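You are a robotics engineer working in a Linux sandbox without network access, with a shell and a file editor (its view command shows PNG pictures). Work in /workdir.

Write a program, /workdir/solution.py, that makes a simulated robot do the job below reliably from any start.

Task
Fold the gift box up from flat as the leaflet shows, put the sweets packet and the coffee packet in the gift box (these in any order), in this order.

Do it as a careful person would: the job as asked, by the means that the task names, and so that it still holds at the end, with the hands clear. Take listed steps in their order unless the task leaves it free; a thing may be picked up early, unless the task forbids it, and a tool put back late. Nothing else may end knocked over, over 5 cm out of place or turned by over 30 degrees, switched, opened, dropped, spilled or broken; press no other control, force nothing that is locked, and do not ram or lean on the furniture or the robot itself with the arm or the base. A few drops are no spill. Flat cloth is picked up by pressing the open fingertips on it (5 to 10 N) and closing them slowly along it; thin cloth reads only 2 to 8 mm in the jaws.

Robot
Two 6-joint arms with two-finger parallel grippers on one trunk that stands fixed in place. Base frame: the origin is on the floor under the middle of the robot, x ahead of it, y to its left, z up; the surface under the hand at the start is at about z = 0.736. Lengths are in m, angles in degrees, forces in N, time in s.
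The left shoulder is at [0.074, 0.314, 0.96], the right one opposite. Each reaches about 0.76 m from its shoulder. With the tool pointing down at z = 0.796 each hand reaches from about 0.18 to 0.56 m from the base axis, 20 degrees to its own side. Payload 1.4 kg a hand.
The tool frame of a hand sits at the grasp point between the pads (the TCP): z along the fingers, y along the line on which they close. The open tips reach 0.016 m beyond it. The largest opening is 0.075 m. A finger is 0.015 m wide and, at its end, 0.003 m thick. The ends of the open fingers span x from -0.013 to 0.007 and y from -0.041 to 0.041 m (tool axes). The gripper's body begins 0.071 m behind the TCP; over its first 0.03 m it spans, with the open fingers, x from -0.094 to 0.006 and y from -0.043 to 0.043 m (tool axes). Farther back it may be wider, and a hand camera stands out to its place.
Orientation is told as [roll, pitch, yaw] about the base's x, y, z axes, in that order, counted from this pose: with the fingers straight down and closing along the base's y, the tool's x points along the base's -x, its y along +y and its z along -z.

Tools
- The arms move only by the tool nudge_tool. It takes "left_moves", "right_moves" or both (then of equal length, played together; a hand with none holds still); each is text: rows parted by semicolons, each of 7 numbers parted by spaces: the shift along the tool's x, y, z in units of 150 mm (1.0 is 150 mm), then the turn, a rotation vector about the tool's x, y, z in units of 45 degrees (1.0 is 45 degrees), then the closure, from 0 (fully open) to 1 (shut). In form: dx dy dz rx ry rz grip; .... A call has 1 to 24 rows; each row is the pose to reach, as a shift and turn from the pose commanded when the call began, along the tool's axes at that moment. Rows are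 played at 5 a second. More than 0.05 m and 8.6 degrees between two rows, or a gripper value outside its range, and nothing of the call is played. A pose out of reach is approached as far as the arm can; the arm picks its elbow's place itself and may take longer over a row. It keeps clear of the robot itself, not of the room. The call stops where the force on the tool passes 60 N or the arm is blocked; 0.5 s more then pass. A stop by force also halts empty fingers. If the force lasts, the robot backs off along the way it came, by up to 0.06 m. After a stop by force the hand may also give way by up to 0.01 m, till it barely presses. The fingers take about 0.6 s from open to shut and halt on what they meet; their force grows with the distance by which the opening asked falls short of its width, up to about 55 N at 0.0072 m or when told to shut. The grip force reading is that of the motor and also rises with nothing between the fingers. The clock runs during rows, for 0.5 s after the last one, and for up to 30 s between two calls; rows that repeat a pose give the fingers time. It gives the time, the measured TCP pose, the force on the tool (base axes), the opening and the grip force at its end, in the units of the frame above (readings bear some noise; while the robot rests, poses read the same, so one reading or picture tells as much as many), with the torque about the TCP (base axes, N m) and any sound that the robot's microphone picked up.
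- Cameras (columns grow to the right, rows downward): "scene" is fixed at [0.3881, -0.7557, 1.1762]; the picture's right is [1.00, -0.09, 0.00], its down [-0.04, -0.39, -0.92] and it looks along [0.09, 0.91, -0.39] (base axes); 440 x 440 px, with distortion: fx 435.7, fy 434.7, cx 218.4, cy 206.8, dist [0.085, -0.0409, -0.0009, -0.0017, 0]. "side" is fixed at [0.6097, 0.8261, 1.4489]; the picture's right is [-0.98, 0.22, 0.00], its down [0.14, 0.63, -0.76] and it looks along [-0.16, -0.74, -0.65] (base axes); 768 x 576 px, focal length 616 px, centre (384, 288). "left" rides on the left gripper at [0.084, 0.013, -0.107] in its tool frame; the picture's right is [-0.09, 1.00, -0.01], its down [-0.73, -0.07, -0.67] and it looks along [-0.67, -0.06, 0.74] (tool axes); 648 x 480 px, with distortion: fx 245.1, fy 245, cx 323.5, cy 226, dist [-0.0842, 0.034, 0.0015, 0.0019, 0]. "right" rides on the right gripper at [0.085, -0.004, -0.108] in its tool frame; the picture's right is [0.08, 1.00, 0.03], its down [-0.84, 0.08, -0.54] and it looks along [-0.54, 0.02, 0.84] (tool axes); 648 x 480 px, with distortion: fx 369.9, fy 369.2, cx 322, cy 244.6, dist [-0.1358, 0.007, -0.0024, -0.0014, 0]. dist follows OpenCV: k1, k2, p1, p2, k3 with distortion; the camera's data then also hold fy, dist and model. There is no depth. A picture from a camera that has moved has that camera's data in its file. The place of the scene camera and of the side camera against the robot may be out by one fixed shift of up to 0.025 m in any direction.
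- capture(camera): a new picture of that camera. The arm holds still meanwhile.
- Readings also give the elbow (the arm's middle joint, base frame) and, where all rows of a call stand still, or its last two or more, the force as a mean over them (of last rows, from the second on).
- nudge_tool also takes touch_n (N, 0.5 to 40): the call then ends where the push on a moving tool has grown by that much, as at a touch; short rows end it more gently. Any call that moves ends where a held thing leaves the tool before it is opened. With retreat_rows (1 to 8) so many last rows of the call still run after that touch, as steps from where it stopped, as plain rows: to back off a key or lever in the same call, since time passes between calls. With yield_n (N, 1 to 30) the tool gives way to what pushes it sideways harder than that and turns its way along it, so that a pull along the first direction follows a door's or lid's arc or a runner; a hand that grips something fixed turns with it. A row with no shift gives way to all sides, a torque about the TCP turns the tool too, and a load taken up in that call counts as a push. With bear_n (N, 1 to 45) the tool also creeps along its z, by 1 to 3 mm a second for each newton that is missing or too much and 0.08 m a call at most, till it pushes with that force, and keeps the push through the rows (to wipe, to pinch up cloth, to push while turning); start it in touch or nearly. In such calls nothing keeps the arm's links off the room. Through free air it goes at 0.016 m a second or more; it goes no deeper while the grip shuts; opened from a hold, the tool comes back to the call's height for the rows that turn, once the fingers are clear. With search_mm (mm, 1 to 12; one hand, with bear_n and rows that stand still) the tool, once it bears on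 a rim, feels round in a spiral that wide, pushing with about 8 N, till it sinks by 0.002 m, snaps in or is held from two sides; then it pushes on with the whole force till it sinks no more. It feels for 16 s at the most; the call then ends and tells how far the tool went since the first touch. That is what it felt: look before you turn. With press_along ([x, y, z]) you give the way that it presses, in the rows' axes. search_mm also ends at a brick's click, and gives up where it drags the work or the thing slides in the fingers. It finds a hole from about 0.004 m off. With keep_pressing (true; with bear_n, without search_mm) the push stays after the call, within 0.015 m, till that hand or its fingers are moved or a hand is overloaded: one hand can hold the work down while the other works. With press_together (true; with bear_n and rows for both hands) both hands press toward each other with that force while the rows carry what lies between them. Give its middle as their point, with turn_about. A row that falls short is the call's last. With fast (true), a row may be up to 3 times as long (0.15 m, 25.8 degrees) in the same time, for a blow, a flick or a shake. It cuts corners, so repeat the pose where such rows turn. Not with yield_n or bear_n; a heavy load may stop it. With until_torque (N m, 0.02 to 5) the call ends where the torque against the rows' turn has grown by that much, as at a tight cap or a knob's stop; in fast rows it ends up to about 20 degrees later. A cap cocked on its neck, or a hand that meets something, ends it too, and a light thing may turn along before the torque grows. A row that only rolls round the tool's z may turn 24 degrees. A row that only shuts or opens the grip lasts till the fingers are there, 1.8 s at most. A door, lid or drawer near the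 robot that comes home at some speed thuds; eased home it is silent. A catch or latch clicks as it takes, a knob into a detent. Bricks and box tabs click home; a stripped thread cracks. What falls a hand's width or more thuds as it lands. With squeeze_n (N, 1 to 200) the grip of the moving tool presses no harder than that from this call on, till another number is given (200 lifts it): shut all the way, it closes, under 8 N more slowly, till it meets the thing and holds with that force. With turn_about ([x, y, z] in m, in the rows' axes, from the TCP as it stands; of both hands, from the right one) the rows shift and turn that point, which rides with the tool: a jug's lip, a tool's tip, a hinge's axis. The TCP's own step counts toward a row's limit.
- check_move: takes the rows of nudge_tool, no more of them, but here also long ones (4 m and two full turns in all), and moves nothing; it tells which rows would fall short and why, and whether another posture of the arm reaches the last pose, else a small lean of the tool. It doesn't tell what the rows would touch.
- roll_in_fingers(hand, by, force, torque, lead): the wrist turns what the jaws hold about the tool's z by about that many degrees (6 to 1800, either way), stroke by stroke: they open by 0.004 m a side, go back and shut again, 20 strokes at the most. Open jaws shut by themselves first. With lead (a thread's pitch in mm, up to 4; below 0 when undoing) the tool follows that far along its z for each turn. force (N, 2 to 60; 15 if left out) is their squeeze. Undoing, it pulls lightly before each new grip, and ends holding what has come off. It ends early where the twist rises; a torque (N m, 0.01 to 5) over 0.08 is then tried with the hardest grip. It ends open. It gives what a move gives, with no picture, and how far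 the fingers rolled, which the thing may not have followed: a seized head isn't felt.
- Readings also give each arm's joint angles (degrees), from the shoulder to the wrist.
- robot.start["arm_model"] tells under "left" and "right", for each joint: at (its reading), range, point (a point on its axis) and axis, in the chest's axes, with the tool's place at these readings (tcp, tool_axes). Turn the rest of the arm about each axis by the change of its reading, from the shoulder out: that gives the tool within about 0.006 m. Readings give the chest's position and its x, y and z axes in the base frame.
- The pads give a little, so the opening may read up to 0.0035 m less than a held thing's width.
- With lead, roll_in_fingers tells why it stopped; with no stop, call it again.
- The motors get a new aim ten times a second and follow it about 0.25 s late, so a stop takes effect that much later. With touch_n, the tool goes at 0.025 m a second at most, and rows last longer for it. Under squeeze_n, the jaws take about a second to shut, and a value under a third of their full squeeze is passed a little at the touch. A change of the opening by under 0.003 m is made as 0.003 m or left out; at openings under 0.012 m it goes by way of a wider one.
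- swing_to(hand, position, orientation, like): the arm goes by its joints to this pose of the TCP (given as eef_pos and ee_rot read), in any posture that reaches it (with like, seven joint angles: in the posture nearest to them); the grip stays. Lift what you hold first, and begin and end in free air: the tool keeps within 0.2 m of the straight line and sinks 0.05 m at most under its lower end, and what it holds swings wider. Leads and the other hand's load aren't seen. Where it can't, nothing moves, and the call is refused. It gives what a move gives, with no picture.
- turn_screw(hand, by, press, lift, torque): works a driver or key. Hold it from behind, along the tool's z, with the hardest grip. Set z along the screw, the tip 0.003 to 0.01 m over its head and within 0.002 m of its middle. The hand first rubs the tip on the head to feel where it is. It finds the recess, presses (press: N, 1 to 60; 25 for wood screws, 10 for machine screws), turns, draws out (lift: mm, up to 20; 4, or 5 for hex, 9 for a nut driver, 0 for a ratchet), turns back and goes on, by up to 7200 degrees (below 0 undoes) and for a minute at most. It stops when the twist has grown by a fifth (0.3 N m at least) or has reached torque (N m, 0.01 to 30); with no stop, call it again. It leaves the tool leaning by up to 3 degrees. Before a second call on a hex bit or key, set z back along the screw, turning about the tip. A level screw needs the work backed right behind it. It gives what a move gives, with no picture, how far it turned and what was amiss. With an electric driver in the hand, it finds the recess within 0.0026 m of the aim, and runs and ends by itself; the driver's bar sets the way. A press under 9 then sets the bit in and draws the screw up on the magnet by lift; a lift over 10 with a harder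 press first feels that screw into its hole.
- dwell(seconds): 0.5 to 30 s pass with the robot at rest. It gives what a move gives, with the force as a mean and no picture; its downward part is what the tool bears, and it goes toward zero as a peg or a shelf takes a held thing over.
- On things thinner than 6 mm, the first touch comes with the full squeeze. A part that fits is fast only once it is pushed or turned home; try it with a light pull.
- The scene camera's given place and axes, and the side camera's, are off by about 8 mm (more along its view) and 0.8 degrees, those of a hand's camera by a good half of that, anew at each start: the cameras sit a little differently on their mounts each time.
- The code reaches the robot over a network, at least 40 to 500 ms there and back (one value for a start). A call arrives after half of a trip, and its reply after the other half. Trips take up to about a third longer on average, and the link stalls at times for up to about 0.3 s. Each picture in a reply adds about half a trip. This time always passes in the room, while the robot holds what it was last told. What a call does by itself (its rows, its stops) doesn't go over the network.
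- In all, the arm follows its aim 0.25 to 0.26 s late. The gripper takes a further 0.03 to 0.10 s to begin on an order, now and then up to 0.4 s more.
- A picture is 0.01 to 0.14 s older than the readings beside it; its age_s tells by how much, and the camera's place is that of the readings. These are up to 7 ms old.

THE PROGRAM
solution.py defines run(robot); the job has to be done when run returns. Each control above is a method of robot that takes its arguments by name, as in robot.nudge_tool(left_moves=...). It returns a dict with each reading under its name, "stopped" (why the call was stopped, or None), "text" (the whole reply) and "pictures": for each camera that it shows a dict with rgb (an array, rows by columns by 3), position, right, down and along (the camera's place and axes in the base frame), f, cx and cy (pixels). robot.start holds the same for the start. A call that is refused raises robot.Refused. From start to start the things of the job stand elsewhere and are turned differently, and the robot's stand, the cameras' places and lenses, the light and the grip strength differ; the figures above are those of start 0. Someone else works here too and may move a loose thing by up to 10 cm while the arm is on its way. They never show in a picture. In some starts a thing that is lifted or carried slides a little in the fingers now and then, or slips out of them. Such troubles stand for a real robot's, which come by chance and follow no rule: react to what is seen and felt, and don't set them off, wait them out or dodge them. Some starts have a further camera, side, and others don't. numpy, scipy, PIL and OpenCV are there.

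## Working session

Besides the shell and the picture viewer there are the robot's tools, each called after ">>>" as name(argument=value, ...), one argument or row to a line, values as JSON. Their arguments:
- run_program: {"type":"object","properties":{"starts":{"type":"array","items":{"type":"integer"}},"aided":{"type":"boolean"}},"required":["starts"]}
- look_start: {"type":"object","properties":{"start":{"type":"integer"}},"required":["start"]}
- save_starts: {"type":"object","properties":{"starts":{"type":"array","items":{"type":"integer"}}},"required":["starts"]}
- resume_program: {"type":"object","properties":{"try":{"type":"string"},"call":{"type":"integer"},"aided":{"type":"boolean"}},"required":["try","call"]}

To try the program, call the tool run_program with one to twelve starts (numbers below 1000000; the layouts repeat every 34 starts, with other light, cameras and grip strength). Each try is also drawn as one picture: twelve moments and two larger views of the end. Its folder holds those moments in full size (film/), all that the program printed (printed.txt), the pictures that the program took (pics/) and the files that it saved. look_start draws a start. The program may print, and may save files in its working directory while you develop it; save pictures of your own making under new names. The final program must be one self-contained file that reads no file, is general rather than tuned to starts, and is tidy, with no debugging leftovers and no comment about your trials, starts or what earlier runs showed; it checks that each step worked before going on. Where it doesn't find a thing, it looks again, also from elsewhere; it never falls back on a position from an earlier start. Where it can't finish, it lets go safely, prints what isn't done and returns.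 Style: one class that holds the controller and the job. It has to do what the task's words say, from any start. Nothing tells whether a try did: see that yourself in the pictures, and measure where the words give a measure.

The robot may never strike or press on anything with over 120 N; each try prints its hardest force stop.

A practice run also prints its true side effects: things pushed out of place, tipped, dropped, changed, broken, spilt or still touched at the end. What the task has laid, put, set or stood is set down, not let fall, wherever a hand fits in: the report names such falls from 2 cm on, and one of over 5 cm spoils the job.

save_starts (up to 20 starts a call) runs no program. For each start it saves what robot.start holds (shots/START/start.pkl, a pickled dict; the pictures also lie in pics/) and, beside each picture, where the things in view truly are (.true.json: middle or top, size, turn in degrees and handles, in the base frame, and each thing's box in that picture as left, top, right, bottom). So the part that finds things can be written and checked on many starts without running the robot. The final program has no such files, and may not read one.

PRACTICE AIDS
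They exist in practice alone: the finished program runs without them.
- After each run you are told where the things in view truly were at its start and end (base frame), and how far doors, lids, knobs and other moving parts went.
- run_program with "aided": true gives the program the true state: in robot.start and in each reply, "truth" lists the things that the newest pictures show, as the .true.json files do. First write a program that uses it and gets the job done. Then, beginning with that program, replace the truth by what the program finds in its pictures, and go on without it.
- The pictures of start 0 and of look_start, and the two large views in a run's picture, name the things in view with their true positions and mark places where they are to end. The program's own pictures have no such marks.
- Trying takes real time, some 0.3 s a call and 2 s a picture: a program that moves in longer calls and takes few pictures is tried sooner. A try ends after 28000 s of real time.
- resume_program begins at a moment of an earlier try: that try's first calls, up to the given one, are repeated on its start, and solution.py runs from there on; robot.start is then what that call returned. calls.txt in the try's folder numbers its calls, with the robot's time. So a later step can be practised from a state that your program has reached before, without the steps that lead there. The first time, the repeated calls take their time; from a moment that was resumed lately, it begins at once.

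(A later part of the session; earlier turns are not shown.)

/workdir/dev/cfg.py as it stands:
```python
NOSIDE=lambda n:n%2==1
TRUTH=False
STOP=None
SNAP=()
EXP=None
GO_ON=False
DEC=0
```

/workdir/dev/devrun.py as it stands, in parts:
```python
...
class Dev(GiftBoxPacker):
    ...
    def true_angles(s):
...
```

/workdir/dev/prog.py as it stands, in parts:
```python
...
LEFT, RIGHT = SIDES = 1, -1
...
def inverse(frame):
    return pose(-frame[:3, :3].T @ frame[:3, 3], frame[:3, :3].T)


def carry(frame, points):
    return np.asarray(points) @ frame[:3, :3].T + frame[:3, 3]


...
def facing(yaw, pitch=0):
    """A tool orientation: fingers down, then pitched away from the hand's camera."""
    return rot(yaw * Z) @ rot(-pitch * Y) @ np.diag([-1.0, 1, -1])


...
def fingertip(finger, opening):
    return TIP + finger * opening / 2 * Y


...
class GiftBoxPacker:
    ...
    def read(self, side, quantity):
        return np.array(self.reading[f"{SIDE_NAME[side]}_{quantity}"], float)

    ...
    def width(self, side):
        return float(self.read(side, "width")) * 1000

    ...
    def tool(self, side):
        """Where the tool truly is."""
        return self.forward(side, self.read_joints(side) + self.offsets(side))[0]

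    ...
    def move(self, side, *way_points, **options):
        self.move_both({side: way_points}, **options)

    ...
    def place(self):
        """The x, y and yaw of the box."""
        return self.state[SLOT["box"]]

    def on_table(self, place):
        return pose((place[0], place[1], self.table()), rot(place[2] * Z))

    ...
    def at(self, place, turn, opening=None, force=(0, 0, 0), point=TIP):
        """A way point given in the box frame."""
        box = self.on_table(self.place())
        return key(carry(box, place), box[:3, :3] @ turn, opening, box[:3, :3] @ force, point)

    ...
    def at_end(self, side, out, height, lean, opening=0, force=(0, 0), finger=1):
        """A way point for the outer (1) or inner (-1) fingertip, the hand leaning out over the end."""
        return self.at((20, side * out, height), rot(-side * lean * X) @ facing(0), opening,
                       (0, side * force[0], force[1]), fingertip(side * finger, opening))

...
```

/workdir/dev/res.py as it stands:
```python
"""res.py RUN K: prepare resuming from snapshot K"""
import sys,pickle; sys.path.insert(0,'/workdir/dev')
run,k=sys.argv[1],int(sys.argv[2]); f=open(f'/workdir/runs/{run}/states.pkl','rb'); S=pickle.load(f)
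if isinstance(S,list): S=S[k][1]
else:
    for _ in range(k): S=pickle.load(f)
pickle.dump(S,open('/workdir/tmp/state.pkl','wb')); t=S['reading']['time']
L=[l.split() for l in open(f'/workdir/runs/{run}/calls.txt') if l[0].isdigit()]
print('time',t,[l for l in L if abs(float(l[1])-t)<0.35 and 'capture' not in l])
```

>>> run_program(
  starts=[19,0,5,31],
  aided=true,
)

```text
start 19: the program ran to its end; ended at 982 s after 600 calls; force stops 0; side effects: none; picture: runs/052_start19/film.png
truly, at the start (base frame, m): gift box middle [0.496, -0.136, 0.738], turned 57.0 degrees; sweets packet middle [0.616, 0.179, 0.751], turned -137.0 degrees; gift box inside top [0.493, -0.133, 0.74], turned 57.0 degrees; coffee packet middle [0.678, -0.342, 0.753], turned 69.0 degrees; gift box left back ear middle [0.344, -0.196, 0.738], turned to 0.0 degrees (shut 90.0, open 0.0); gift box left inner wall middle [0.385, -0.304, 0.738], turned to 0.0 degrees (shut 90.0, open 0.0); gift box left wall top middle [0.403, -0.278, 0.738], turned to 0.0 degrees (shut 90.0, open 0.0); gift box left outer wall middle [0.421, -0.25, 0.738], turned to 0.0 degrees (shut 90.0, open 0.0); gift box left front ear middle [0.501, -0.3, 0.738], turned to 0.0 degrees (shut 90.0, open 0.0); gift box back wall middle [0.417, -0.083, 0.738], turned to 0.0 degrees (shut 90.0, open 0.0); gift box front wall middle [0.576, -0.188, 0.738], turned to 0.0 degrees (shut 90.0, open 0.0); gift box right back ear middle [0.492, 0.029, 0.738], turned to 0.0 degrees (shut 90.0, open 0.0)
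truly, at the end (base frame, m): gift box middle [0.41, -0.008, 0.738], turned 89.0 degrees; sweets packet middle [0.409, 0.041, 0.754], turned 178.0 degrees; gift box inside top [0.406, -0.008, 0.74], turned 89.0 degrees; coffee packet middle [0.409, -0.054, 0.756], turned -2.0 degrees; gift box left wall top middle [0.407, -0.113, 0.796], turned to 93.5 degrees (shut 90.0, open 0.0); gift box right wall top middle [0.412, 0.098, 0.796], turned to 91.2 degrees (shut 90.0, open 0.0); gift box left front ear middle [0.444, -0.114, 0.766], turned to 89.6 degrees (shut 90.0, open 0.0); gift box left outer wall middle [0.407, -0.116, 0.767], turned to 89.5 degrees (shut 90.0, open 0.0); gift box left inner wall middle [0.407, -0.109, 0.767], turned to 85.8 degrees (shut 90.0, open 0.0); gift box right front ear middle [0.45, 0.097, 0.766], turned to 89.6 degrees (shut 90.0, open 0.0); gift box right outer wall middle [0.413, 0.101, 0.767], turned to 89.5 degrees (shut 90.0, open 0.0); gift box right inner wall middle [0.412, 0.094, 0.767], turned to 88.1 degrees (shut 90.0, open 0.0); gift box left back ear middle [0.37, -0.112, 0.766], turned to 89.6 degrees (shut 90.0, open 0.0); gift box right back ear middle [0.376, 0.098, 0.766], turned to 89.6 degrees (shut 90.0, open 0.0); gift box front wall middle [0.477, -0.009, 0.767], turned to 89.4 degrees (shut 90.0, open 0.0); gift box back wall middle [0.343, -0.006, 0.767], turned to 89.4 degrees (shut 90.0, open 0.0)
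truly, parts that move: gift box left back ear turns from 90 (shut) to 0 (open) degrees: 0 at the start, -4.8 to 151.5 on the way, 89.6 at the end; gift box left inner wall turns from 90 (shut) to 0 (open) degrees: 0 at the start, 0 to 109.8 on the way, 85.8 at the end; gift box left wall top turns from 90 (shut) to 0 (open) degrees: 0 at the start, 0 to 94.5 on the way, 93.5 at the end; gift box left outer wall turns from 90 (shut) to 0 (open) degrees: 0 at the start, 0 to 91.1 on the way, 89.5 at the end; gift box left front ear turns from 90 (shut) to 0 (open) degrees: 0 at the start, 0 to 159.2 on the way, 89.6 at the end; gift box back wall turns from 90 (shut) to 0 (open) degrees: 0 at the start, 0 to 138.2 on the way, 89.4 at the end; gift box front wall turns from 90 (shut) to 0 (open) degrees: 0 at the start, -0.1 to 113.1 on the way, 89.4 at the end; gift box right back ear turns from 90 (shut) to 0 (open) degrees: 0 at the start, -4.8 to 142.9 on the way, 89.6 at the end

start 0: the program ran to its end; ended at 739 s after 467 calls; force stops 0; side effects: none; picture: runs/052_start0/film.png
truly, at the start (base frame, m): gift box middle [0.516, 0.12, 0.737], turned 108.0 degrees; sweets packet middle [0.522, 0.42, 0.752], turned -14.0 degrees; gift box inside top [0.512, 0.119, 0.739], turned 108.0 degrees; coffee packet middle [0.474, -0.263, 0.752], turned -168.0 degrees; gift box left back ear middle [0.468, -0.038, 0.737], turned to 0.0 degrees (shut 90.0, open 0.0); gift box back wall middle [0.425, 0.09, 0.737], turned to 0.0 degrees (shut 90.0, open 0.0); gift box left outer wall middle [0.559, -0.011, 0.737], turned to 0.0 degrees (shut 90.0, open 0.0); gift box left wall top middle [0.569, -0.042, 0.737], turned to 0.0 degrees (shut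 90.0, open 0.0); gift box left inner wall middle [0.579, -0.072, 0.737], turned to 0.0 degrees (shut 90.0, open 0.0); gift box right inner wall middle [0.453, 0.311, 0.737], turned to 0.0 degrees (shut 90.0, open 0.0); gift box right back ear middle [0.384, 0.218, 0.737], turned to 0.0 degrees (shut 90.0, open 0.0); gift box right wall top middle [0.463, 0.281, 0.737], turned to 0.0 degrees (shut 90.0, open 0.0); gift box left front ear middle [0.648, 0.021, 0.737], turned to 0.0 degrees (shut 90.0, open 0.0); gift box right outer wall middle [0.473, 0.25, 0.737], turned to 0.0 degrees (shut 90.0, open 0.0); gift box front wall middle [0.607, 0.15, 0.737], turned to 0.0 degrees (shut 90.0, open 0.0)
truly, at the end (base frame, m): gift box middle [0.446, -0.01, 0.737], turned 85.0 degrees; sweets packet middle [0.445, 0.041, 0.755], turned -4.0 degrees; gift box inside top [0.442, -0.01, 0.739], turned 85.0 degrees; coffee packet middle [0.439, -0.053, 0.755], turned 176.0 degrees; gift box left wall top middle [0.436, -0.115, 0.795], turned to 94.8 degrees (shut 90.0, open 0.0); gift box right wall top middle [0.456, 0.095, 0.795], turned to 89.8 degrees (shut 90.0, open 0.0); gift box left outer wall middle [0.436, -0.118, 0.767], turned to 89.5 degrees (shut 90.0, open 0.0); gift box left inner wall middle [0.437, -0.111, 0.766], turned to 84.5 degrees (shut 90.0, open 0.0); gift box right outer wall middle [0.456, 0.098, 0.767], turned to 89.5 degrees (shut 90.0, open 0.0); gift box left front ear middle [0.473, -0.118, 0.766], turned to 89.6 degrees (shut 90.0, open 0.0); gift box right back ear middle [0.419, 0.098, 0.765], turned to 89.6 degrees (shut 90.0, open 0.0); gift box left back ear middle [0.4, -0.112, 0.766], turned to 89.6 degrees (shut 90.0, open 0.0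); gift box right inner wall middle [0.456, 0.091, 0.767], turned to 89.5 degrees (shut 90.0, open 0.0); gift box right front ear middle [0.493, 0.091, 0.765], turned to 89.6 degrees (shut 90.0, open 0.0); gift box front wall middle [0.513, -0.016, 0.767], turned to 89.4 degrees (shut 90.0, open 0.0); gift box back wall middle [0.38, -0.004, 0.767], turned to 89.5 degrees (shut 90.0, open 0.0)
truly, parts that move: gift box left back ear turns from 90 (shut) to 0 (open) degrees: 0 at the start, -6.8 to 148.4 on the way, 89.6 at the end; gift box back wall turns from 90 (shut) to 0 (open) degrees: 0 at the start, 0 to 140.4 on the way, 89.5 at the end; gift box left outer wall turns from 90 (shut) to 0 (open) degrees: 0 at the start, 0 to 90.4 on the way, 89.5 at the end; gift box left wall top turns from 90 (shut) to 0 (open) degrees: 0 at the start, 0 to 98.7 on the way, 94.8 at the end; gift box left inner wall turns from 90 (shut) to 0 (open) degrees: 0 at the start, 0 to 99.6 on the way, 84.5 at the end; gift box right inner wall turns from 90 (shut) to 0 (open) degrees: 0 at the start, -0.7 to 107.8 on the way, 89.5 at the end; gift box right back ear turns from 90 (shut) to 0 (open) degrees: 0 at the start, -6.8 to 146.4 on the way, 89.6 at the end; gift box right wall top turns from 90 (shut) to 0 (open) degrees: 0 at the start, -0.9 to 100 on the way, 89.8 at the end

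start 5: the program ran to its end; ended at 813 s after 468 calls; force stops 0; side effects: none; picture: runs/052_start5/film.png
truly, at the start (base frame, m): gift box middle [0.516, -0.186, 0.737], turned 104.0 degrees; sweets packet middle [0.505, 0.144, 0.75], turned -60.0 degrees; gift box inside top [0.512, -0.187, 0.739], turned 104.0 degrees; coffee packet middle [0.339, -0.445, 0.754], turned -178.0 degrees; gift box back wall middle [0.423, -0.209, 0.737], turned to 0.0 degrees (shut 90.0, open 0.0); gift box left back ear middle [0.457, -0.339, 0.737], turned to 0.0 degrees (shut 90.0, open 0.0); gift box right back ear middle [0.392, -0.078, 0.737], turned to 0.0 degrees (shut 90.0, open 0.0); gift box left outer wall middle [0.55, -0.319, 0.737], turned to 0.0 degrees (shut 90.0, open 0.0); gift box left wall top middle [0.557, -0.35, 0.737], turned to 0.0 degrees (shut 90.0, open 0.0); gift box right outer wall middle [0.482, -0.052, 0.737], turned to 0.0 degrees (shut 90.0, open 0.0); gift box left inner wall middle [0.565, -0.381, 0.737], turned to 0.0 degrees (shut 90.0, open 0.0); gift box right wall top middle [0.474, -0.021, 0.737], turned to 0.0 degrees (shut 90.0, open 0.0); gift box right inner wall middle [0.467, 0.01, 0.737], turned to 0.0 degrees (shut 90.0, open 0.0); gift box front wall middle [0.609, -0.162, 0.737], turned to 0.0 degrees (shut 90.0, open 0.0); gift box left front ear middle [0.64, -0.293, 0.737], turned to 0.0 degrees (shut 90.0, open 0.0); gift box right front ear middle [0.574, -0.032, 0.737], turned to 0.0 degrees (shut 90.0, open 0.0)
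truly, at the end (base frame, m): gift box middle [0.433, 0.053, 0.737], turned 92.0 degrees; sweets packet middle [0.514, 0.437, 0.75], turned 0.0 degrees; gift box inside top [0.429, 0.053, 0.739], turned 92.0 degrees; coffee packet middle [0.339, -0.445, 0.754], turned -178.0 degrees; gift box right front ear middle [0.48, 0.161, 0.776], turned to 87.9 degrees (shut 90.0, open 0.0); gift box right outer wall middle [0.427, 0.191, 0.738], turned to 0.0 degrees (shut 90.0, open 0.0); gift box front wall middle [0.512, 0.057, 0.764], turned to 63.7 degrees (shut 90.0, open 0.0); gift box right wall top middle [0.426, 0.223, 0.738], turned to -0.0 degrees (shut 90.0, open 0.0); gift box right back ear middle [0.388, 0.16, 0.769], turned to 83.1 degrees (shut 90.0, open 0.0); gift box right inner wall middle [0.424, 0.255, 0.738], turned to -0.0 degrees (shut 90.0, open 0.0); gift box left wall top middle [0.439, -0.091, 0.786], turned to 43.2 degrees (shut 90.0, open 0.0); gift box left inner wall middle [0.437, -0.064, 0.8], turned to 65.1 degrees (shut 90.0, open 0.0); gift box back wall middle [0.363, 0.05, 0.766], turned to 83.2 degrees (shut 90.0, open 0.0); gift box left outer wall middle [0.438, -0.073, 0.76], turned to 51.2 degrees (shut 90.0, open 0.0); gift box left front ear middle [0.489, -0.05, 0.776], turned to 89.5 degrees (shut 90.0, open 0.0); gift box left back ear middle [0.397, -0.056, 0.769], turned to 84.6 degrees (shut 90.0, open 0.0)
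truly, parts that move: gift box back wall turns from 90 (shut) to 0 (open) degrees: 0 at the start, 0 to 144.5 on the way, 83.2 at the end; gift box left back ear turns from 90 (shut) to 0 (open) degrees: 0 at the start, -17.6 to 147.5 on the way, 84.6 at the end; gift box right back ear turns from 90 (shut) to 0 (open) degrees: 0 at the start, -17.6 to 145.5 on the way, 83.1 at the end; gift box left outer wall turns from 90 (shut) to 0 (open) degrees: 0 at the start, 0 to 90.5 on the way, 51.2 at the end; gift box left wall top turns from 90 (shut) to 0 (open) degrees: 0 at the start, -0.1 to 77 on the way, 43.2 at the end; gift box right outer wall turns from 90 (shut) to 0 (open) degrees: 0 at the start, 0 to 1.9 on the way, 0 at the end; gift box left inner wall turns from 90 (shut) to 0 (open) degrees: 0 at the start, 0 to 112.1 on the way, 65.1 at the end; gift box right wall top turns from 90 (shut) to 0 (open) degrees: 0 at the start, 0 to 0 on the way, -0 at the end

start 31: the program ran to its end; ended at 750 s after 446 calls; force stops 0; side effects: none; picture: runs/052_start31/film.png
truly, at the start (base frame, m): gift box middle [0.435, -0.21, 0.751], turned -27.0 degrees; sweets packet middle [0.596, 0.13, 0.765], turned 97.0 degrees; gift box inside top [0.437, -0.206, 0.753], turned -27.0 degrees; coffee packet middle [0.409, -0.51, 0.768], turned -1.0 degrees; gift box front wall middle [0.392, -0.295, 0.751], turned to 0.0 degrees (shut 90.0, open 0.0); gift box left front ear middle [0.272, -0.233, 0.751], turned to 0.0 degrees (shut 90.0, open 0.0); gift box right front ear middle [0.513, -0.354, 0.751], turned to 0.0 degrees (shut 90.0, open 0.0)
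truly, at the end (base frame, m): gift box middle [0.386, 0.013, 0.751], turned 90.0 degrees; sweets packet middle [0.388, 0.058, 0.768], turned -180.0 degrees; gift box inside top [0.382, 0.013, 0.753], turned 90.0 degrees; coffee packet middle [0.386, -0.033, 0.771], turned 1.0 degrees; gift box left wall top middle [0.387, -0.092, 0.81], turned to 80.5 degrees (shut 90.0, open 0.0); gift box right wall top middle [0.385, 0.118, 0.81], turned to 80.7 degrees (shut 90.0, open 0.0); gift box left outer wall middle [0.387, -0.096, 0.78], turned to 89.6 degrees (shut 90.0, open 0.0); gift box left inner wall middle [0.387, -0.089, 0.782], turned to 98.7 degrees (shut 90.0, open 0.0); gift box right outer wall middle [0.385, 0.121, 0.78], turned to 89.6 degrees (shut 90.0, open 0.0); gift box left front ear middle [0.424, -0.092, 0.779], turned to 89.6 degrees (shut 90.0, open 0.0); gift box left back ear middle [0.35, -0.093, 0.779], turned to 89.6 degrees (shut 90.0, open 0.0); gift box right inner wall middle [0.386, 0.114, 0.782], turned to 98.5 degrees (shut 90.0, open 0.0); gift box right back ear middle [0.348, 0.118, 0.779], turned to 89.6 degrees (shut 90.0, open 0.0); gift box right front ear middle [0.423, 0.118, 0.779], turned to 89.6 degrees (shut 90.0, open 0.0); gift box front wall middle [0.453, 0.013, 0.78], turned to 89.3 degrees (shut 90.0, open 0.0); gift box back wall middle [0.319, 0.012, 0.78], turned to 89.4 degrees (shut 90.0, open 0.0)
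truly, parts that move: gift box front wall turns from 90 (shut) to 0 (open) degrees: 0 at the start, 0 to 112.8 on the way, 89.3 at the end; gift box left front ear turns from 90 (shut) to 0 (open) degrees: 0 at the start, 0 to 157.3 on the way, 89.6 at the end; gift box right front ear turns from 90 (shut) to 0 (open) degrees: 0 at the start, -0.1 to 156.9 on the way, 89.6 at the end; gift box left back ear turns from 90 (shut) to 0 (open) degrees: 0 at the start, -17.3 to 146 on the way, 89.6 at the end; gift box left outer wall turns from 90 (shut) to 0 (open) degrees: 0 at the start, 0 to 90.4 on the way, 89.6 at the end; gift box left wall top turns from 90 (shut) to 0 (open) degrees: 0 at the start, 0 to 98.1 on the way, 80.5 at the end; gift box left inner wall turns from 90 (shut) to 0 (open) degrees: 0 at the start, 0 to 109 on the way, 98.7 at the end; gift box back wall turns from 90 (shut) to 0 (open) degrees: 0 at the start, 0 to 144.7 on the way, 89.4 at the end
```

```bash
cd /workdir; python3 dev/sum.py 052
```

```text
0: edge 395 puttsa:0 puttca:3 raislw:6 8 12 19 23 creanw:30 <right (row 6: the arm can't take that pose from this posture; short by 0.004 m and 0.0 deg> foldfle:33 foldnle:35 foldnre:38 foldfre:41 lockre:44 <heard: click, click> lockle:52 67 <heard: click, click> packs:74 packc:77 DONE time 738 real 1033 cpu 33 qmin 0.88
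19: edge 348 puttsa:0 puttca:3 raislw:7 11 15 22 26 30 creanw:37 40 foldfle:42 foldnle:44 foldnre:47 foldfre:50 lockre:53 67 81 <heard: click, click> lockle:86 101 112 <heard: click, click> packs:119 packc:122 {the coffee packet is not to be seen} GAVE UP the coffee packet is not to be seen time 982 real 1481 cpu 39 qmin 0.73
31: edge 223 puttsa:0 raislw:4 8 15 19 23 creanw:30 foldfle:33 foldnle:35 foldnre:38 foldfre:41 lockre:44 58 69 <heard: click, click> lockle:74 <heard: click, click> packs:85 packc:88 DONE time 750 real 1101 cpu 28 qmin 0.84
5: edge 370 puttsa:0 raislw:3 5 8 12 19 23 27 creanw:34 foldfle:37 foldnle:39 foldnre:42 foldfre:45 lockre:48 62 73 84 95 106 GAVE UP locking the right end did not succeed time 813 real 1247 cpu 29 qmin 0.82
```

```bash
cd /workdir && python3 dev/sum.py 052 5 48 84 | cut -c1-170; echo; python3 dev/sum.py 052 31 44 84 | cut -c1-170
```

```text
== 48 locking the right end
look33 q0.94 [439,50,1] W[79,85] L[83,87] R[82,89] err[-6,5,0] z-1
  49[lift] m[1,1,-1] tilt13 W[81,73] L[83,88] R[84,90|1,0,0] |r [22,-257,14] lag[-2,2,-2] F[0,-1,2] w0
  50[set] m[-4,9,-1] W[81,86] R[84,90|8,5,4] |r [17,-210,17] lag[3,5,11] F[8,-3,-6] w0
  51[upright] m[-4,9,-1] W[80,86] R[86,90|75,2,1] |r [21,-108,38] lag[-1,-1,4] F[8,-3,-3] w0
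  52[rolled] m[-4,9,-1] W[83,86] R[89,90|88,74,66] |r [20,-73,40] lag[0,0,-2] F[-7,-1,5] w44
  53[deep] m[-4,9,-1] R[89,90|88,76,78] |r [23,-105,18] lag[-3,-9,-7] F[1,3,7] w35
  54[gap10.3] m[-3,9,-1] W[84,86] L[83,88|1,0,0] R[90,90|90,70,109] |r [22,-102,17] lag[-1,-12,-5] F[1,3,2] w10
  55[gap13.5] m[-3,9,-1] R[90,90|90,69,108] |r [19,-104,16] lag[1,-9,-4] F[-12,-4,6] w14
  56[gap9.7] m[-3,9,-1] R[90,90|90,70,110] |r [20,-102,16] lag[0,-11,-4] F[-1,4,6] w10
  57[gap12.9] m[-3,9,-1] R[90,90|90,69,109] |r [19,-104,16] lag[1,-9,-4] F[-5,2,7] w13
  58[gap10.9] m[-3,9,0] R[90,90|90,69,110] |r [21,-102,17] lag[-1,-11,-5] F[6,6,2] w10
  59[gap14.1] m[-3,9,0] R[90,90|90,69,108] |r [19,-104,15] lag[2,-9,-3] F[-8,-3,7] w14
  60[gap9.1] m[-3,9,0] R[90,90|90,70,110] |r [21,-101,16] lag[0,-12,-5] F[6,8,5] w10
  61[gap12.3] m[-3,9,0] R[90,90|90,70,109] |r [21,-104,16] lag[0,-9,-4] F[2,4,4] w13
look34 q0.82 [437,57,1] W[81,85] L[83,87] R[82,89|50,47,61] err[-6,4,0] z-1
== 62 locking the right end
  63[rolled] m[0,0,0] W[85,86] R[88,89|82,35,94] |r [22,-73,45] lag[-2,0,-7] F[-9,-4,7] w44
  64[deep] m[0,0,0] W[84,86] R[89,89|88,61,93] |r [23,-111,16] lag[-3,-4,-4] F[-1,1,6] w36
  65[gap10.3] m[0,0,0] R[90,90|90,69,111] |r [22,-108,16] lag[-2,-5,-4] F[9,6,4] w10
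  66[gap13.5] m[0,0,0] R[90,90|90,68,109] |r [21,-111,15] lag[-1,-2,-3] F[-13,-6,4] w14
  67[gap9.7] m[0,0,0] R[90,90|90,69,110] |r [22,-108,14] lag[-1,-5,-2] F[4,5,10] w10
  68[gap12.9] m[0,0,0] R[90,90|90,69,109] |r [21,-111,14] lag[0,-2,-2] F[4,3,7] w13
  69[gap10.9] m[0,0,0] R[90,90|90,69,110] |r [19,-110,14] lag[1,-3,-2] F[-5,0,6] w11
  70[gap14.1] m[0,0,0] R[90,90|90,69,109] |r [20,-112,15] lag[0,-1,-3] F[-9,-5,6] w14
  71[gap9.1] m[0,0,0] R[90,90|90,70,110] |r [21,-108,16] lag[-1,-5,-4] F[4,4,3] w9
  72[gap12.3] m[0,0,0] R[90,90|90,69,109] |r [20,-110,15] lag[0,-3,-3] F[-11,-4,4] w12
look35 q0.85 [438,56,1] W[81,85] L[83,87] R[82,89|51,47,62] err[-5,3,0] z-1 TRUE W[84,86] L[83,88|1,0,0] R[85,89|52,44,66]
== 73 locking the right end
  74[rolled] m[0,0,0] W[85,87] R[88,90|82,28,101] |r [21,-72,44] lag[-1,-1,-6] F[-5,-2,6] w44
  75[deep] m[1,0,0] W[85,86] R[89,89|88,59,95] |r [22,-110,15] lag[-2,-4,-3] F[2,2,7] w35
  76[gap10.3] m[1,0,0] W[84,86] R[90,90|90,68,112] |r [21,-107,15] lag[-1,-6,-3] F[-4,-3,1] w8
  77[gap13.5] m[1,0,0] R[90,90|90,68,109] |r [20,-109,14] lag[0,-4,-3] F[-13,-5,4] w14
  78[gap9.7] m[1,0,0] R[90,90|90,68,112] |r [21,-108,14] lag[0,-5,-2] F[-1,1,6] w10
  79[gap12.9] m[1,0,0] R[90,90|90,68,110] |r [19,-110,14] lag[1,-3,-2] F[-5,0,7] w13
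  80[gap10.9] m[1,0,0] |r [20,-108,14] lag[0,-5,-2] F[-2,1,6] w11
  81[gap14.1] m[1,0,0] |r [20,-110,14] lag[0,-3,-2] F[-4,-2,8] w14
  82[gap9.1] m[1,0,0] R[90,90|90,70,109] |r [21,-108,14] lag[-1,-5,-2] F[2,2,1] w13
  83[gap12.3] m[1,0,0] R[90,90|90,69,108] |r [20,-110,14] lag[0,-3,-2] F[-11,-5,5] w13
look36 q0.83 [438,56,1] W[81,85] L[83,86] R[83,89|51,47,62] err[-6,3,0] z-1 TRUE W[84,86] L[83,88|1,0,0] R[85,90|52,44,67]
== 84 locking the right end

== 44 locking the right end
look36 q0.93 [390,50,0] W[80,88] L[84,88] R[81,90] err[-3,-6,-2] z-2
  45[lift] m[3,-1,-1] tilt16 W[81,73] L[84,90] R[84,90] |r [22,-256,11] lag[-2,1,1] F[0,-1,2] w0
  46[set] m[-8,4,0] W[81,87] R[84,90|11,7,6] |r [19,-210,23] lag[1,5,5] F[5,-4,-4] w0
  47[upright] m[-3,15,-1] R[86,90|72,1,1] |r [23,-108,44] lag[-3,0,-2] F[6,-3,-3] w0
  48[rolled] m[-3,14,-1] W[84,88] R[89,91|85,80,38] |r [25,-67,49] lag[-5,-6,-11] F[0,2,7] w45
  49[deep] m[-2,13,-1] W[86,88] R[90,90|89,98,56] |r [26,-105,20] lag[-5,-9,-9] F[-2,2,6] w36
  50[gap10.3] m[-2,11,0] W[84,88] L[84,90|1,0,0] R[90,90|90,70,108] |r [24,-100,20] lag[-4,-13,-9] F[3,5,2] w10
  51[gap13.5] m[-2,11,0] |r [22,-103,19] lag[-2,-10,-7] F[-5,0,5] w14
  52[gap9.7] m[-2,11,0] |r [24,-99,18] lag[-4,-14,-6] F[-3,1,8] w10
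  53[gap12.9] m[-2,11,0] |r [22,-103,18] lag[-2,-10,-7] F[-3,2,6] w14
  54[gap10.9] m[-2,10,-1] |r [24,-100,18] lag[-4,-13,-6] F[0,3,7] w11
  55[gap14.1] m[-1,10,-1] |r [22,-104,18] lag[-2,-9,-6] F[-4,1,5] w14
  56[gap9.1] m[-1,10,0] |r [24,-100,18] lag[-4,-13,-6] F[1,5,8] w10
  57[gap12.3] m[-1,10,0] |r [22,-103,18] lag[-2,-10,-6] F[-1,4,6] w13
look37 q0.84 [389,60,0] W[81,88] L[85,88] R[81,90|50,49,63] err[-3,-5,-2] z-2
== 58 locking the right end
  59[rolled] m[0,0,0] W[86,88] R[88,89|81,41,87] |r [24,-75,43] lag[-4,2,-5] F[-4,-1,6] w45
  60[deep] m[0,0,0] W[85,88] R[89,89|87,69,83] |r [25,-111,17] lag[-5,-3,-5] F[2,3,9] w35
  61[gap10.3] m[0,0,0] W[84,88] R[90,90|90,70,108] |r [17,-110,12] lag[3,-3,0] F[-5,-1,6] w10
  62[gap13.5] m[0,0,0] R[90,90|90,70,109] |r [19,-113,13] lag[1,0,-1] F[-10,-6,5] w13
  63[gap9.7] m[1,0,0] R[90,90|90,77,103] |r [20,-111,13] lag[0,-2,-1] F[-9,-3,5] w10
  64[gap12.9] m[1,0,0] R[90,90|90,77,102] |r [20,-113,12] lag[0,0,0] F[1,2,8] w13
  65[gap10.9] m[1,0,1] |r [20,-111,13] lag[0,-2,-1] F[4,5,4] w11
  66[gap14.1] m[1,0,1] |r [19,-114,12] lag[1,1,0] F[-10,-5,4] w14
  67[gap9.1] m[1,0,1] R[90,90|90,79,101] |r [20,-111,13] lag[0,-2,-1] F[6,5,4] w9
  68[gap12.3] m[1,0,1] R[90,90|90,79,100] |r [19,-113,12] lag[1,0,0] F[-3,-1,7] w12
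look38 q0.92 [390,56,0] W[83,88] L[84,87] R[78,90|88,72,104] err[-3,-9,-2] z-2 TRUE W[84,89] L[84,90|1,0,0] R[90,90|90,79,100]
== 69 locking the right end
   !! heard: click, click
  70[press] m[0,0,0] W[87,89] R[90,90|90,80,99] |r [-2,-98,59] lag[2,-1,3] F[0,0,21] w50
  71[deep] m[0,0,0] W[88,89] |r [20,-113,16] lag[0,-1,-4] F[-5,-5,7] w35
  72[gap10.3] m[0,-1,0] |r [19,-107,14] lag[1,-6,-2] F[6,7,3] w11
  73[gap13.5] m[0,-1,0] |r [16,-109,12] lag[4,-4,0] F[-2,1,4] w14
look39 q0.92 [390,55,0] W[88,89] L[83,87] R[89,89|89,83,96] err[-3,-9,-2] z-2
== 74 locking the left end
look40 q0.92 [388,2,0] W[88,88] L[82,87] R[89,89|89,83,96] err[-5,-10,-2] z-2
look41 q0.94 [382,5,1] W[88,88] L[83,86] R[89,89|89,83,96] err[-6,-7,-2] z-2
  75[pinched] m[3,-3,0] tilt1 |r [70,-60,37] lag[-2,-1,-3] F[-8,-4,0] w2
look42 q0.92 [394,-50,0] W[88,88] L[83,87] R[89,89|89,83,96] err[-7,-7,-2] z-2
  76[lift] m[-2,0,-1] tilt1 |l [17,257,12] lag[3,-2,0] F[1,1,2] w0
  77[set] m[-11,-8,0] tilt2 L[84,90|10,6,5] |l [19,206,25] lag[1,-1,3] F[6,4,-4] w0
  78[upright] m[-11,-9,0] tilt2 W[88,88] L[88,90|77,3,2] |l [19,106,42] lag[1,2,0] F[6,4,-3] w0
  79[rolled] m[-9,-8,0] tilt1 W[88,87] L[89,89|88,99,33] |l [21,71,42] lag[-2,2,-5] F[-2,-2,6] w43
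  80[deep] m[-9,-8,0] L[90,90|89,98,50] |l [24,104,23] lag[-4,10,-11] F[1,-2,10] w34
   !! heard: click, click
  81[gap10.3] m[-8,-7,0] tilt2 W[89,88] L[90,90|90,80,99] |l [21,102,20] lag[-1,11,-8] F[3,-4,11] w11
  82[gap13.5] m[-8,-7,0] tilt2 W[89,89] |l [20,106,19] lag[0,7,-7] F[-2,-2,8] w14
look43 q0.91 [386,-54,0] W[88,88] L[89,89|89,83,96] R[89,89|89,83,96] err[-8,-4,-2] z-2
look44 q0.91 [386,-1,0] W[88,88] L[89,89|89,83,96] R[89,89|88,83,96] err[-6,-3,-1] z-2
look45 q0.96 [382,-6,-1] W[88,88] L[89,89|89,83,96] R[89,89|88,83,96] err[-6,-8,-2] z-2
  83[press] m[-2,11,0] L[90,90|90,81,98] |l [-29,104,18] lag[29,-6,44] F[0,-2,3] w50
  84[press] m[-2,11,0] |r [-5,-99,57] lag[5,0,5] F[-4,-2,21] w50
look46 q0.96 [381,6,-1] W[88,88] L[89,89|88,83,96] R[89,89|88,82,96] err[-5,-7,-1] z-2
```

```bash
cd /workdir && cat >> dev/exp.py <<'EOF'

def est(s,side,t):
    a=s.true_angles(); T=inverse(s.on_table(s.place()))@s.tool(side); p=carry(T,s.arms[side].point)
    return f"{t} {a['outer',side]:.1f}/{a['top',side]:.1f}/{a['top',side]+a['inner',side]:.1f} z{p[2]:.0f} w{s.width(side):.1f} g{s.read(side,'grasp_force'):.0f} F{s.read(side,'force')[2]:.0f}{' CLICK' if s.clicks else ''};"
def e4(s,side=RIGHT,gaps=(10.9,10.3,9.7,9.1)):
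    s.clicks=0
    s.move(side, s.at_end(side, 115, 24, 0, 40), step=4)
    s.move(side, s.at_end(side, 114, 18, 0, 35, (0, -3)), step=4, hold=8); s.log(est(s,side,'deep'))
    for opening in np.linspace(32, 14, 6):
        s.move(side, s.at_end(side, 113, 20, 0, opening, (0, -3)), hold=1)
    for gap in gaps:
        o=[est(s,side,f'gap{gap}')]
        s.move(side, s.at_end(side, 113, 20, 0, gap, (0, -3)), hold=3); o.append(est(s,side,'shut'))
        for h,f in ((12,8),(6,15),(6,25)):
            s.move(side, s.at_end(side, 113, h, 0, gap, (0, -f)), step=4,hold=1); o.append(est(s,side,f'f{f}'))
        s.log(*o)
        if s.clicks: break
        s.move(side, s.at_end(side, 113, 10, 0, gap))
        s.move(side, s.at_end(side, 113, 10, 0, 16),s.at_end(side, 113, 24, 0, 16),hold=1)
EOF
sed -i "s/^EXP=.*/EXP='e4'/" dev/cfg.py; python3 dev/res.py 052_start5 52
```

```text
time 476.2 [['286', '476.2', 's', 'nudge_tool']]
```

>>> resume_program(
  try="052_start5",
  call=286,
  aided=true,
)

```text
start 5: the program ran to its end; ended at 523 s after 32 calls; force stops 0; side effects: giftbox front is still touched; giftbox left inner is still touched; picture: runs/053_start5/film.png
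truly, at the start (base frame, m): gift box middle [0.516, -0.186, 0.737], turned 104.0 degrees; sweets packet middle [0.505, 0.144, 0.75], turned -60.0 degrees; gift box inside top [0.512, -0.187, 0.739], turned 104.0 degrees; coffee packet middle [0.339, -0.445, 0.754], turned -178.0 degrees; gift box back wall middle [0.423, -0.209, 0.737], turned to 0.0 degrees (shut 90.0, open 0.0); gift box left back ear middle [0.457, -0.339, 0.737], turned to 0.0 degrees (shut 90.0, open 0.0); gift box right back ear middle [0.392, -0.078, 0.737], turned to 0.0 degrees (shut 90.0, open 0.0); gift box left outer wall middle [0.55, -0.319, 0.737], turned to 0.0 degrees (shut 90.0, open 0.0); gift box left wall top middle [0.557, -0.35, 0.737], turned to 0.0 degrees (shut 90.0, open 0.0); gift box right outer wall middle [0.482, -0.052, 0.737], turned to 0.0 degrees (shut 90.0, open 0.0); gift box left inner wall middle [0.565, -0.381, 0.737], turned to 0.0 degrees (shut 90.0, open 0.0); gift box right wall top middle [0.474, -0.021, 0.737], turned to 0.0 degrees (shut 90.0, open 0.0); gift box right inner wall middle [0.467, 0.01, 0.737], turned to 0.0 degrees (shut 90.0, open 0.0); gift box front wall middle [0.609, -0.162, 0.737], turned to 0.0 degrees (shut 90.0, open 0.0); gift box left front ear middle [0.64, -0.293, 0.737], turned to 0.0 degrees (shut 90.0, open 0.0); gift box right front ear middle [0.574, -0.032, 0.737], turned to 0.0 degrees (shut 90.0, open 0.0)
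truly, at the end (base frame, m): gift box middle [0.443, 0.053, 0.738], turned 90.0 degrees; sweets packet middle [0.514, 0.437, 0.75], turned 0.0 degrees; gift box inside top [0.439, 0.053, 0.739], turned 90.0 degrees; coffee packet middle [0.339, -0.445, 0.754], turned -178.0 degrees; gift box left front ear middle [0.482, -0.052, 0.767], turned to 89.5 degrees (shut 90.0, open 0.0); gift box left inner wall middle [0.443, -0.045, 0.77], turned to 106.3 degrees (shut 90.0, open 0.0); gift box left outer wall middle [0.443, -0.055, 0.767], turned to 89.4 degrees (shut 90.0, open 0.0); gift box left wall top middle [0.443, -0.052, 0.797], turned to 64.7 degrees (shut 90.0, open 0.0); gift box right front ear middle [0.481, 0.159, 0.767], turned to 88.0 degrees (shut 90.0, open 0.0); gift box front wall middle [0.511, 0.054, 0.767], turned to 86.0 degrees (shut 90.0, open 0.0); gift box left back ear middle [0.404, -0.052, 0.768], turned to 89.5 degrees (shut 90.0, open 0.0); gift box right outer wall middle [0.442, 0.191, 0.738], turned to 0.8 degrees (shut 90.0, open 0.0); gift box right back ear middle [0.402, 0.161, 0.768], turned to 83.2 degrees (shut 90.0, open 0.0); gift box right wall top middle [0.442, 0.223, 0.738], turned to -0.0 degrees (shut 90.0, open 0.0); gift box back wall middle [0.373, 0.053, 0.767], turned to 83.8 degrees (shut 90.0, open 0.0); gift box right inner wall middle [0.441, 0.255, 0.739], turned to -0.0 degrees (shut 90.0, open 0.0)
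truly, parts that move: gift box back wall turns from 90 (shut) to 0 (open) degrees: 0 at the start, 0 to 144.5 on the way, 83.8 at the end; gift box left back ear turns from 90 (shut) to 0 (open) degrees: 0 at the start, -17.6 to 147.5 on the way, 89.5 at the end; gift box right back ear turns from 90 (shut) to 0 (open) degrees: 0 at the start, -17.6 to 145.5 on the way, 83.2 at the end; gift box left outer wall turns from 90 (shut) to 0 (open) degrees: 0 at the start, 0 to 90.5 on the way, 89.4 at the end; gift box left wall top turns from 90 (shut) to 0 (open) degrees: 0 at the start, -0.1 to 76 on the way, 64.7 at the end; gift box right outer wall turns from 90 (shut) to 0 (open) degrees: 0 at the start, 0 to 1.9 on the way, 0.8 at the end; gift box left inner wall turns from 90 (shut) to 0 (open) degrees: 0 at the start, 0 to 110.4 on the way, 106.3 at the end; gift box right wall top turns from 90 (shut) to 0 (open) degrees: 0 at the start, 0 to 0 on the way, -0 at the end
```

```bash
cd /workdir && cat runs/053_start5/log.txt | cut -c1-330; python3 dev/sum.py 052 19 53 130 | grep -v -E "gap1[234]|gap10.9|gap9.1|\[set|\[lift" | cut -c1-150
```

```text
resumed 476.2 476.2
cams ['scene']
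deep 88.4/75.9/155.4 z18 w34.7 g0 F6;
gap10.9 89.8/69.7/178.0 z18 w14.3 g2 F1; shut 89.8/69.8/178.3 z18 w11.5 g2 F1; f8 89.8/69.9/178.5 z15 w11.5 g0 F13; f15 89.8/70.2/178.8 z12 w11.5 g1 F21; f25 89.8/70.2/178.7 z9 w11.5 g1 F28;
gap10.3 89.7/68.8/176.5 z21 w16.4 g0 F-3; shut 90.0/69.6/180.0 z18 w10.9 g1 F8; f8 90.0/69.8/180.0 z16 w10.9 g2 F14; f15 90.0/69.8/180.0 z13 w10.9 g1 F21; f25 90.0/69.8/180.0 z10 w10.9 g1 F28;
gap9.7 89.2/63.4/168.9 z32 w15.8 g1 F-2; shut 89.9/70.0/180.0 z28 w9.3 g4 F9; f8 89.9/72.1/180.1 z20 w9.6 g4 F12; f15 89.9/72.2/180.1 z16 w9.6 g5 F23; f25 89.9/72.3/180.1 z10 w9.6 g5 F29;
gap9.1 89.7/67.8/176.1 z27 w16.7 g1 F-3; shut 89.9/70.1/180.0 z19 w9.0 g21 F5; f8 89.9/70.3/180.1 z17 w9.6 g6 F14; f15 89.9/70.3/180.0 z15 w9.6 g6 F20; f25 89.9/70.6/180.1 z11 w9.6 g6 F29;
== 53 locking the right end
look36 q0.81 [419,53,0] W[79,86] L[81,87] R[85,91] err[-3,3,0] z-1
  56[upright] m[2,26,-1] R[87,92|70,2,1] |r [24,-104,57] lag[-4,-4,-15] F[4,-3,1] w0
  57[rolled] m[2,26,-1] W[80,88] R[91,95|91,14,10] |r [24,-93,36] lag[-4,20,1] F[-2,-3,5] w43
  58[deep] m[2,26,-1] R[94,107|91,16,8] |r [24,-133,23] lag[-4,19,-11] F[-3,-4,10] w36
  59[gap10.3] m[2,26,-1] R[92,100|91,12,6] |r [20,-117,4] lag[0,4,8] F[9,2,0] w10
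  61[gap9.7] m[2,26,-1] R[92,98|91,12,6] |r [20,-116,6] lag[0,3,6] F[9,3,0] w10
look37 q0.73 [422,76,-1] W[79,86] L[81,87] R[86,91|53,2,3] err[-2,0,0] z-0
== 67 locking the right end
look38 q0.73 [421,53,-1] W[79,87] L[81,87] R[86,90|51,1,6] err[-2,-1,0] z-0 TRUE W[80,89] L[82,90|1,0,0] R[87,92|51,4,1]
  70[upright] m[-15,2,0] R[90,92|90,4,1] |r [18,-104,40] lag[1,-4,2] F[1,-3,-4] w0
  71[rolled] m[-15,2,0] W[82,86] R[90,92|88,74,55] |r [24,-72,42] lag[-4,-1,-4] F[-1,2,7] w44
  72[deep] m[-15,2,0] W[84,85] R[89,89|88,82,66] |r [22,-111,26] lag[-2,-3,-14] F[-2,0,11] w35
  73[gap10.3] m[-14,3,0] R[91,91|90,70,108] |r [17,-106,21] lag[3,-7,-9] F[4,6,11] w11
  75[gap9.7] m[-14,3,0] R[91,90|90,70,108] |r [16,-106,20] lag[4,-7,-8] F[-1,2,10] w11
look39 q0.73 [409,57,-1] W[81,86] L[80,87] R[86,90|89,75,103] err[-1,1,0] z-0 TRUE W[84,86] L[82,90|1,0,0] R[90,90|90,71,108]
== 81 locking the right end
   !! heard: click, click
  82[press] m[0,0,0] W[88,86] R[90,90|90,82,97] |r [0,-98,60] lag[0,-1,2] F[0,-1,22] w50
  83[deep] m[0,1,0] |r [22,-115,14] lag[-2,1,-2] F[-9,-7,4] w35
  84[gap10.3] m[1,1,0] |r [21,-109,12] lag[-1,-4,0] F[7,7,3] w10
look40 q0.76 [409,57,-1] W[88,88] L[79,86] R[89,89|89,83,96] err[-2,0,0] z-0 TRUE W[88,86] L[82,90|1,0,0] R[90,90|90,82,97]
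== 86 locking the left end
look41 q0.82 [415,6,0] W[88,88] L[78,85] R[89,89|89,83,96] err[-3,0,0] z-0 TRUE W[88,88] L[82,90|1,0,0] R[90,90|90,82,97]
look42 q0.88 [411,9,1] W[87,87] L[80,86] R[89,89|89,83,96] err[-3,3,0] z-0 TRUE W[88,88] L[82,90|1,0,0] R[90,90|90,82,97]
  87[pinched] m[4,0,0] W[88,88] |r [72,-56,37] lag[-4,-4,-3] F[10,4,2] w2
look43 q0.89 [423,-45,0] W[87,87] L[82,86] R[89,89|89,83,96] err[-3,2,0] z0
  90[upright] m[-14,-14,0] tilt2 L[87,90|65,1,1] |l [14,111,35] lag[6,-2,7] F[6,4,-6] w0
  91[rolled] m[-13,-13,0] tilt1 W[88,88] L[90,90|89,99,26] |l [21,74,46] lag[-1,-1,-8] F[-7,2,8] w46
  92[deep] m[-13,-13,0] tilt1 L[90,90|89,98,45] |l [25,101,25] lag[-5,13,-14] F[-1,-1,9] w34
  93[gap10.3] m[-12,-13,0] W[87,87] L[90,90|90,70,108] |l [21,100,21] lag[-1,13,-9] F[3,-7,10] w11
  95[gap9.7] m[-12,-13,0] L[90,90|90,70,110] |l [20,100,20] lag[0,13,-8] F[2,-7,9] w9
look44 q0.94 [413,-53,0] W[87,87] L[81,83|91,65,100] R[89,89|89,83,96] err[-2,5,0] z0 TRUE W[87,87] L[90,90|90,70,107] R[90,90|90,82,97]
== 101 locking the left end
  102[press] m[0,0,0] W[88,87] L[90,90|90,71,106] |l [-5,101,57] lag[5,-2,5] F[-1,-2,22] w50
  103[deep] m[0,0,0] L[90,90|90,70,106] |l [20,116,13] lag[0,-2,-1] F[-10,7,3] w35
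  104[gap10.3] m[1,0,0] W[87,87] L[90,90|90,70,108] |l [20,108,11] lag[0,5,1] F[6,-6,2] w10
  106[gap9.7] m[1,0,0] W[87,88] L[90,90|90,74,107] |l [20,109,11] lag[0,4,1] F[7,-6,2] w10
look45 q0.94 [414,-53,0] W[87,87] L[81,81|90,63,101] R[89,89|88,82,96] err[-2,5,0] z0 TRUE W[88,88] L[90,90|90,78,101] R[90,90|90,82,97]
== 112 locking the left end
   !! heard: click, click
  113[press] m[0,0,0] W[89,88] L[90,90|90,80,99] |l [-3,103,57] lag[3,-4,5] F[-2,-1,21] w50
  114[deep] m[0,0,0] tilt1 W[89,89] |l [19,116,12] lag[1,-2,0] F[-12,8,4] w35
  115[gap10.3] m[1,1,0] tilt1 |l [20,109,11] lag[0,4,1] F[6,-7,3] w11
look46 q0.94 [417,-51,0] W[89,89] L[89,89|89,83,96] R[89,89|88,83,96] err[0,6,0] z0
look47 q0.82 [416,-2,0] W[89,89] L[89,89|89,83,96] R[89,89|88,83,96] err[-1,6,0] z1
look48 q0.89 [406,-6,-1] W[88,88] L[89,89|88,83,96] R[89,89|88,83,96] err[-4,2,0] z1
  117[press] m[0,0,0] L[90,90|90,92,88] |l [-5,98,56] lag[5,2,6] F[-1,-1,22] w50
  118[press] m[0,0,0] L[90,90|90,91,88] R[90,90|90,94,86] |r [-2,-98,58] lag[2,-2,4] F[1,1,22] w50
look49 q0.90 [407,-5,-2] W[88,88] L[89,89|88,83,96] R[89,89|88,82,96] err[-3,3,0] z0 TRUE W[89,89] L[90,90|90,91,88] R[90,90|90,94,86]
== 119 packing the sweets
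under50 sweets [482,405,-3] 0.84 err[-7,4,-2]
  120[gripped] m[0,0,0] |l [63,414,9] lag[0,-2,0] F[2,-1,0] w51
under51 sweets [428,38,-2] 0.69 err[20,-3,0]
== 122 packing the coffee
under52 coffee [478,-405,-3] 0.77 err[-4,3,-3]
  123[gripped] m[0,0,0] |r [84,-399,11] lag[-1,1,-2] F[0,1,2] w44
PRINT Setback with packing the coffee: the coffee packet is not to be seen
look60 q0.88 [407,-5,-2] W[88,88] L[89,89|88,82,96] R[89,89|88,82,96] err[-3,3,0] z1 TRUE W[89,89] L[90,90|90,91,88] R[90,90|90,94,86]
find64 sweets [410,47,0] [0.36, 0.07] err[1,6,2]
GAVE UP the coffee packet is not to be seen
time 982 real 1481 cpu 39
```

```bash
cd /workdir && cat >> dev/exp.py <<'EOF'
def ae(s,side,h,w,f=0,x=-12,out=113): return s.at((x,side*out,h),facing(0),w,(0,0,-f),fingertip(side,max(w,10)))
def e5(s,side=RIGHT):
    s.clicks=0
    s.move(side, ae(s,side,24,40,out=115), step=4)
    for sq in (3,5,7):
        s.move(side, ae(s,side,20,34),hold=3,squeeze_n=200); o=[est(s,side,f'sq{sq}')]
        for i in range(2):
            t=s.reading['time']; s.move(side, ae(s,side,20,14),squeeze_n=sq); o.append(f"{s.reading['time']-t:.1f}s w{s.width(side):.1f}")
        s.log(*o)
    s.move(side, ae(s,side,26,15),hold=2,squeeze_n=200)
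    for n in (8,8,14):
        o=[est(s,side,f'rows{n}')]
        s.move(side, *(ae(s,side,h,w,3) for h,w in np.linspace((26,13.5),(7,8.5),n))); o.append(est(s,side,'down'))
        s.move(side, ae(s,side,4,8.5,10)); o.append(est(s,side,'push'))
        s.log(*o)
        if s.clicks: break
        s.move(side, ae(s,side,6,16),ae(s,side,26,15),hold=1)
EOF
sed -i "s/^EXP=.*/EXP='e5'/" dev/cfg.py
```

```text
(no output)
```

>>> resume_program(
  try="052_start5",
  call=286,
  aided=true,
)

```text
start 5: the program ran to its end; ended at 507 s after 20 calls; force stops 0; side effects: giftbox front is still touched; giftbox left inner is still touched; picture: runs/054_start5/film.png
truly, at the start (base frame, m): gift box middle [0.516, -0.186, 0.737], turned 104.0 degrees; sweets packet middle [0.505, 0.144, 0.75], turned -60.0 degrees; gift box inside top [0.512, -0.187, 0.739], turned 104.0 degrees; coffee packet middle [0.339, -0.445, 0.754], turned -178.0 degrees; gift box back wall middle [0.423, -0.209, 0.737], turned to 0.0 degrees (shut 90.0, open 0.0); gift box left back ear middle [0.457, -0.339, 0.737], turned to 0.0 degrees (shut 90.0, open 0.0); gift box right back ear middle [0.392, -0.078, 0.737], turned to 0.0 degrees (shut 90.0, open 0.0); gift box left outer wall middle [0.55, -0.319, 0.737], turned to 0.0 degrees (shut 90.0, open 0.0); gift box left wall top middle [0.557, -0.35, 0.737], turned to 0.0 degrees (shut 90.0, open 0.0); gift box right outer wall middle [0.482, -0.052, 0.737], turned to 0.0 degrees (shut 90.0, open 0.0); gift box left inner wall middle [0.565, -0.381, 0.737], turned to 0.0 degrees (shut 90.0, open 0.0); gift box right wall top middle [0.474, -0.021, 0.737], turned to 0.0 degrees (shut 90.0, open 0.0); gift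 box right inner wall middle [0.467, 0.01, 0.737], turned to 0.0 degrees (shut 90.0, open 0.0); gift box front wall middle [0.609, -0.162, 0.737], turned to 0.0 degrees (shut 90.0, open 0.0); gift box left front ear middle [0.64, -0.293, 0.737], turned to 0.0 degrees (shut 90.0, open 0.0); gift box right front ear middle [0.574, -0.032, 0.737], turned to 0.0 degrees (shut 90.0, open 0.0)
truly, at the end (base frame, m): gift box middle [0.442, 0.053, 0.738], turned 90.0 degrees; sweets packet middle [0.514, 0.437, 0.75], turned 0.0 degrees; gift box inside top [0.438, 0.053, 0.739], turned 90.0 degrees; coffee packet middle [0.339, -0.445, 0.754], turned -178.0 degrees; gift box left outer wall middle [0.443, -0.055, 0.767], turned to 89.9 degrees (shut 90.0, open 0.0); gift box left inner wall middle [0.443, -0.048, 0.77], turned to 110.8 degrees (shut 90.0, open 0.0); gift box left back ear middle [0.403, -0.052, 0.768], turned to 89.6 degrees (shut 90.0, open 0.0); gift box left wall top middle [0.443, -0.052, 0.797], turned to 66.3 degrees (shut 90.0, open 0.0); gift box left front ear middle [0.482, -0.052, 0.767], turned to 89.6 degrees (shut 90.0, open 0.0); gift box right front ear middle [0.48, 0.159, 0.767], turned to 88.0 degrees (shut 90.0, open 0.0); gift box front wall middle [0.511, 0.054, 0.767], turned to 86.1 degrees (shut 90.0, open 0.0); gift box right outer wall middle [0.441, 0.191, 0.738], turned to 0.9 degrees (shut 90.0, open 0.0); gift box right back ear middle [0.401, 0.161, 0.768], turned to 83.2 degrees (shut 90.0, open 0.0); gift box back wall middle [0.373, 0.053, 0.766], turned to 83.6 degrees (shut 90.0, open 0.0); gift box right wall top middle [0.441, 0.223, 0.738], turned to -0.0 degrees (shut 90.0, open 0.0); gift box right inner wall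 middle [0.441, 0.255, 0.739], turned to -0.0 degrees (shut 90.0, open 0.0)
truly, parts that move: gift box back wall turns from 90 (shut) to 0 (open) degrees: 0 at the start, 0 to 83.7 on the way, 83.6 at the end; gift box left back ear turns from 90 (shut) to 0 (open) degrees: 0 at the start, 0 to 89.7 on the way, 89.6 at the end; gift box right back ear turns from 90 (shut) to 0 (open) degrees: 0 at the start, 0 to 83.2 on the way, 83.2 at the end; gift box left outer wall turns from 90 (shut) to 0 (open) degrees: 0 at the start, 0 to 90 on the way, 89.9 at the end; gift box left wall top turns from 90 (shut) to 0 (open) degrees: 0 at the start, 0 to 74.5 on the way, 66.3 at the end; gift box right outer wall turns from 90 (shut) to 0 (open) degrees: 0 at the start, 0 to 1 on the way, 0.9 at the end; gift box left inner wall turns from 90 (shut) to 0 (open) degrees: 0 at the start, 0 to 111.6 on the way, 110.8 at the end; gift box right wall top turns from 90 (shut) to 0 (open) degrees: 0 at the start, 0 to 0 on the way, -0 at the end
```

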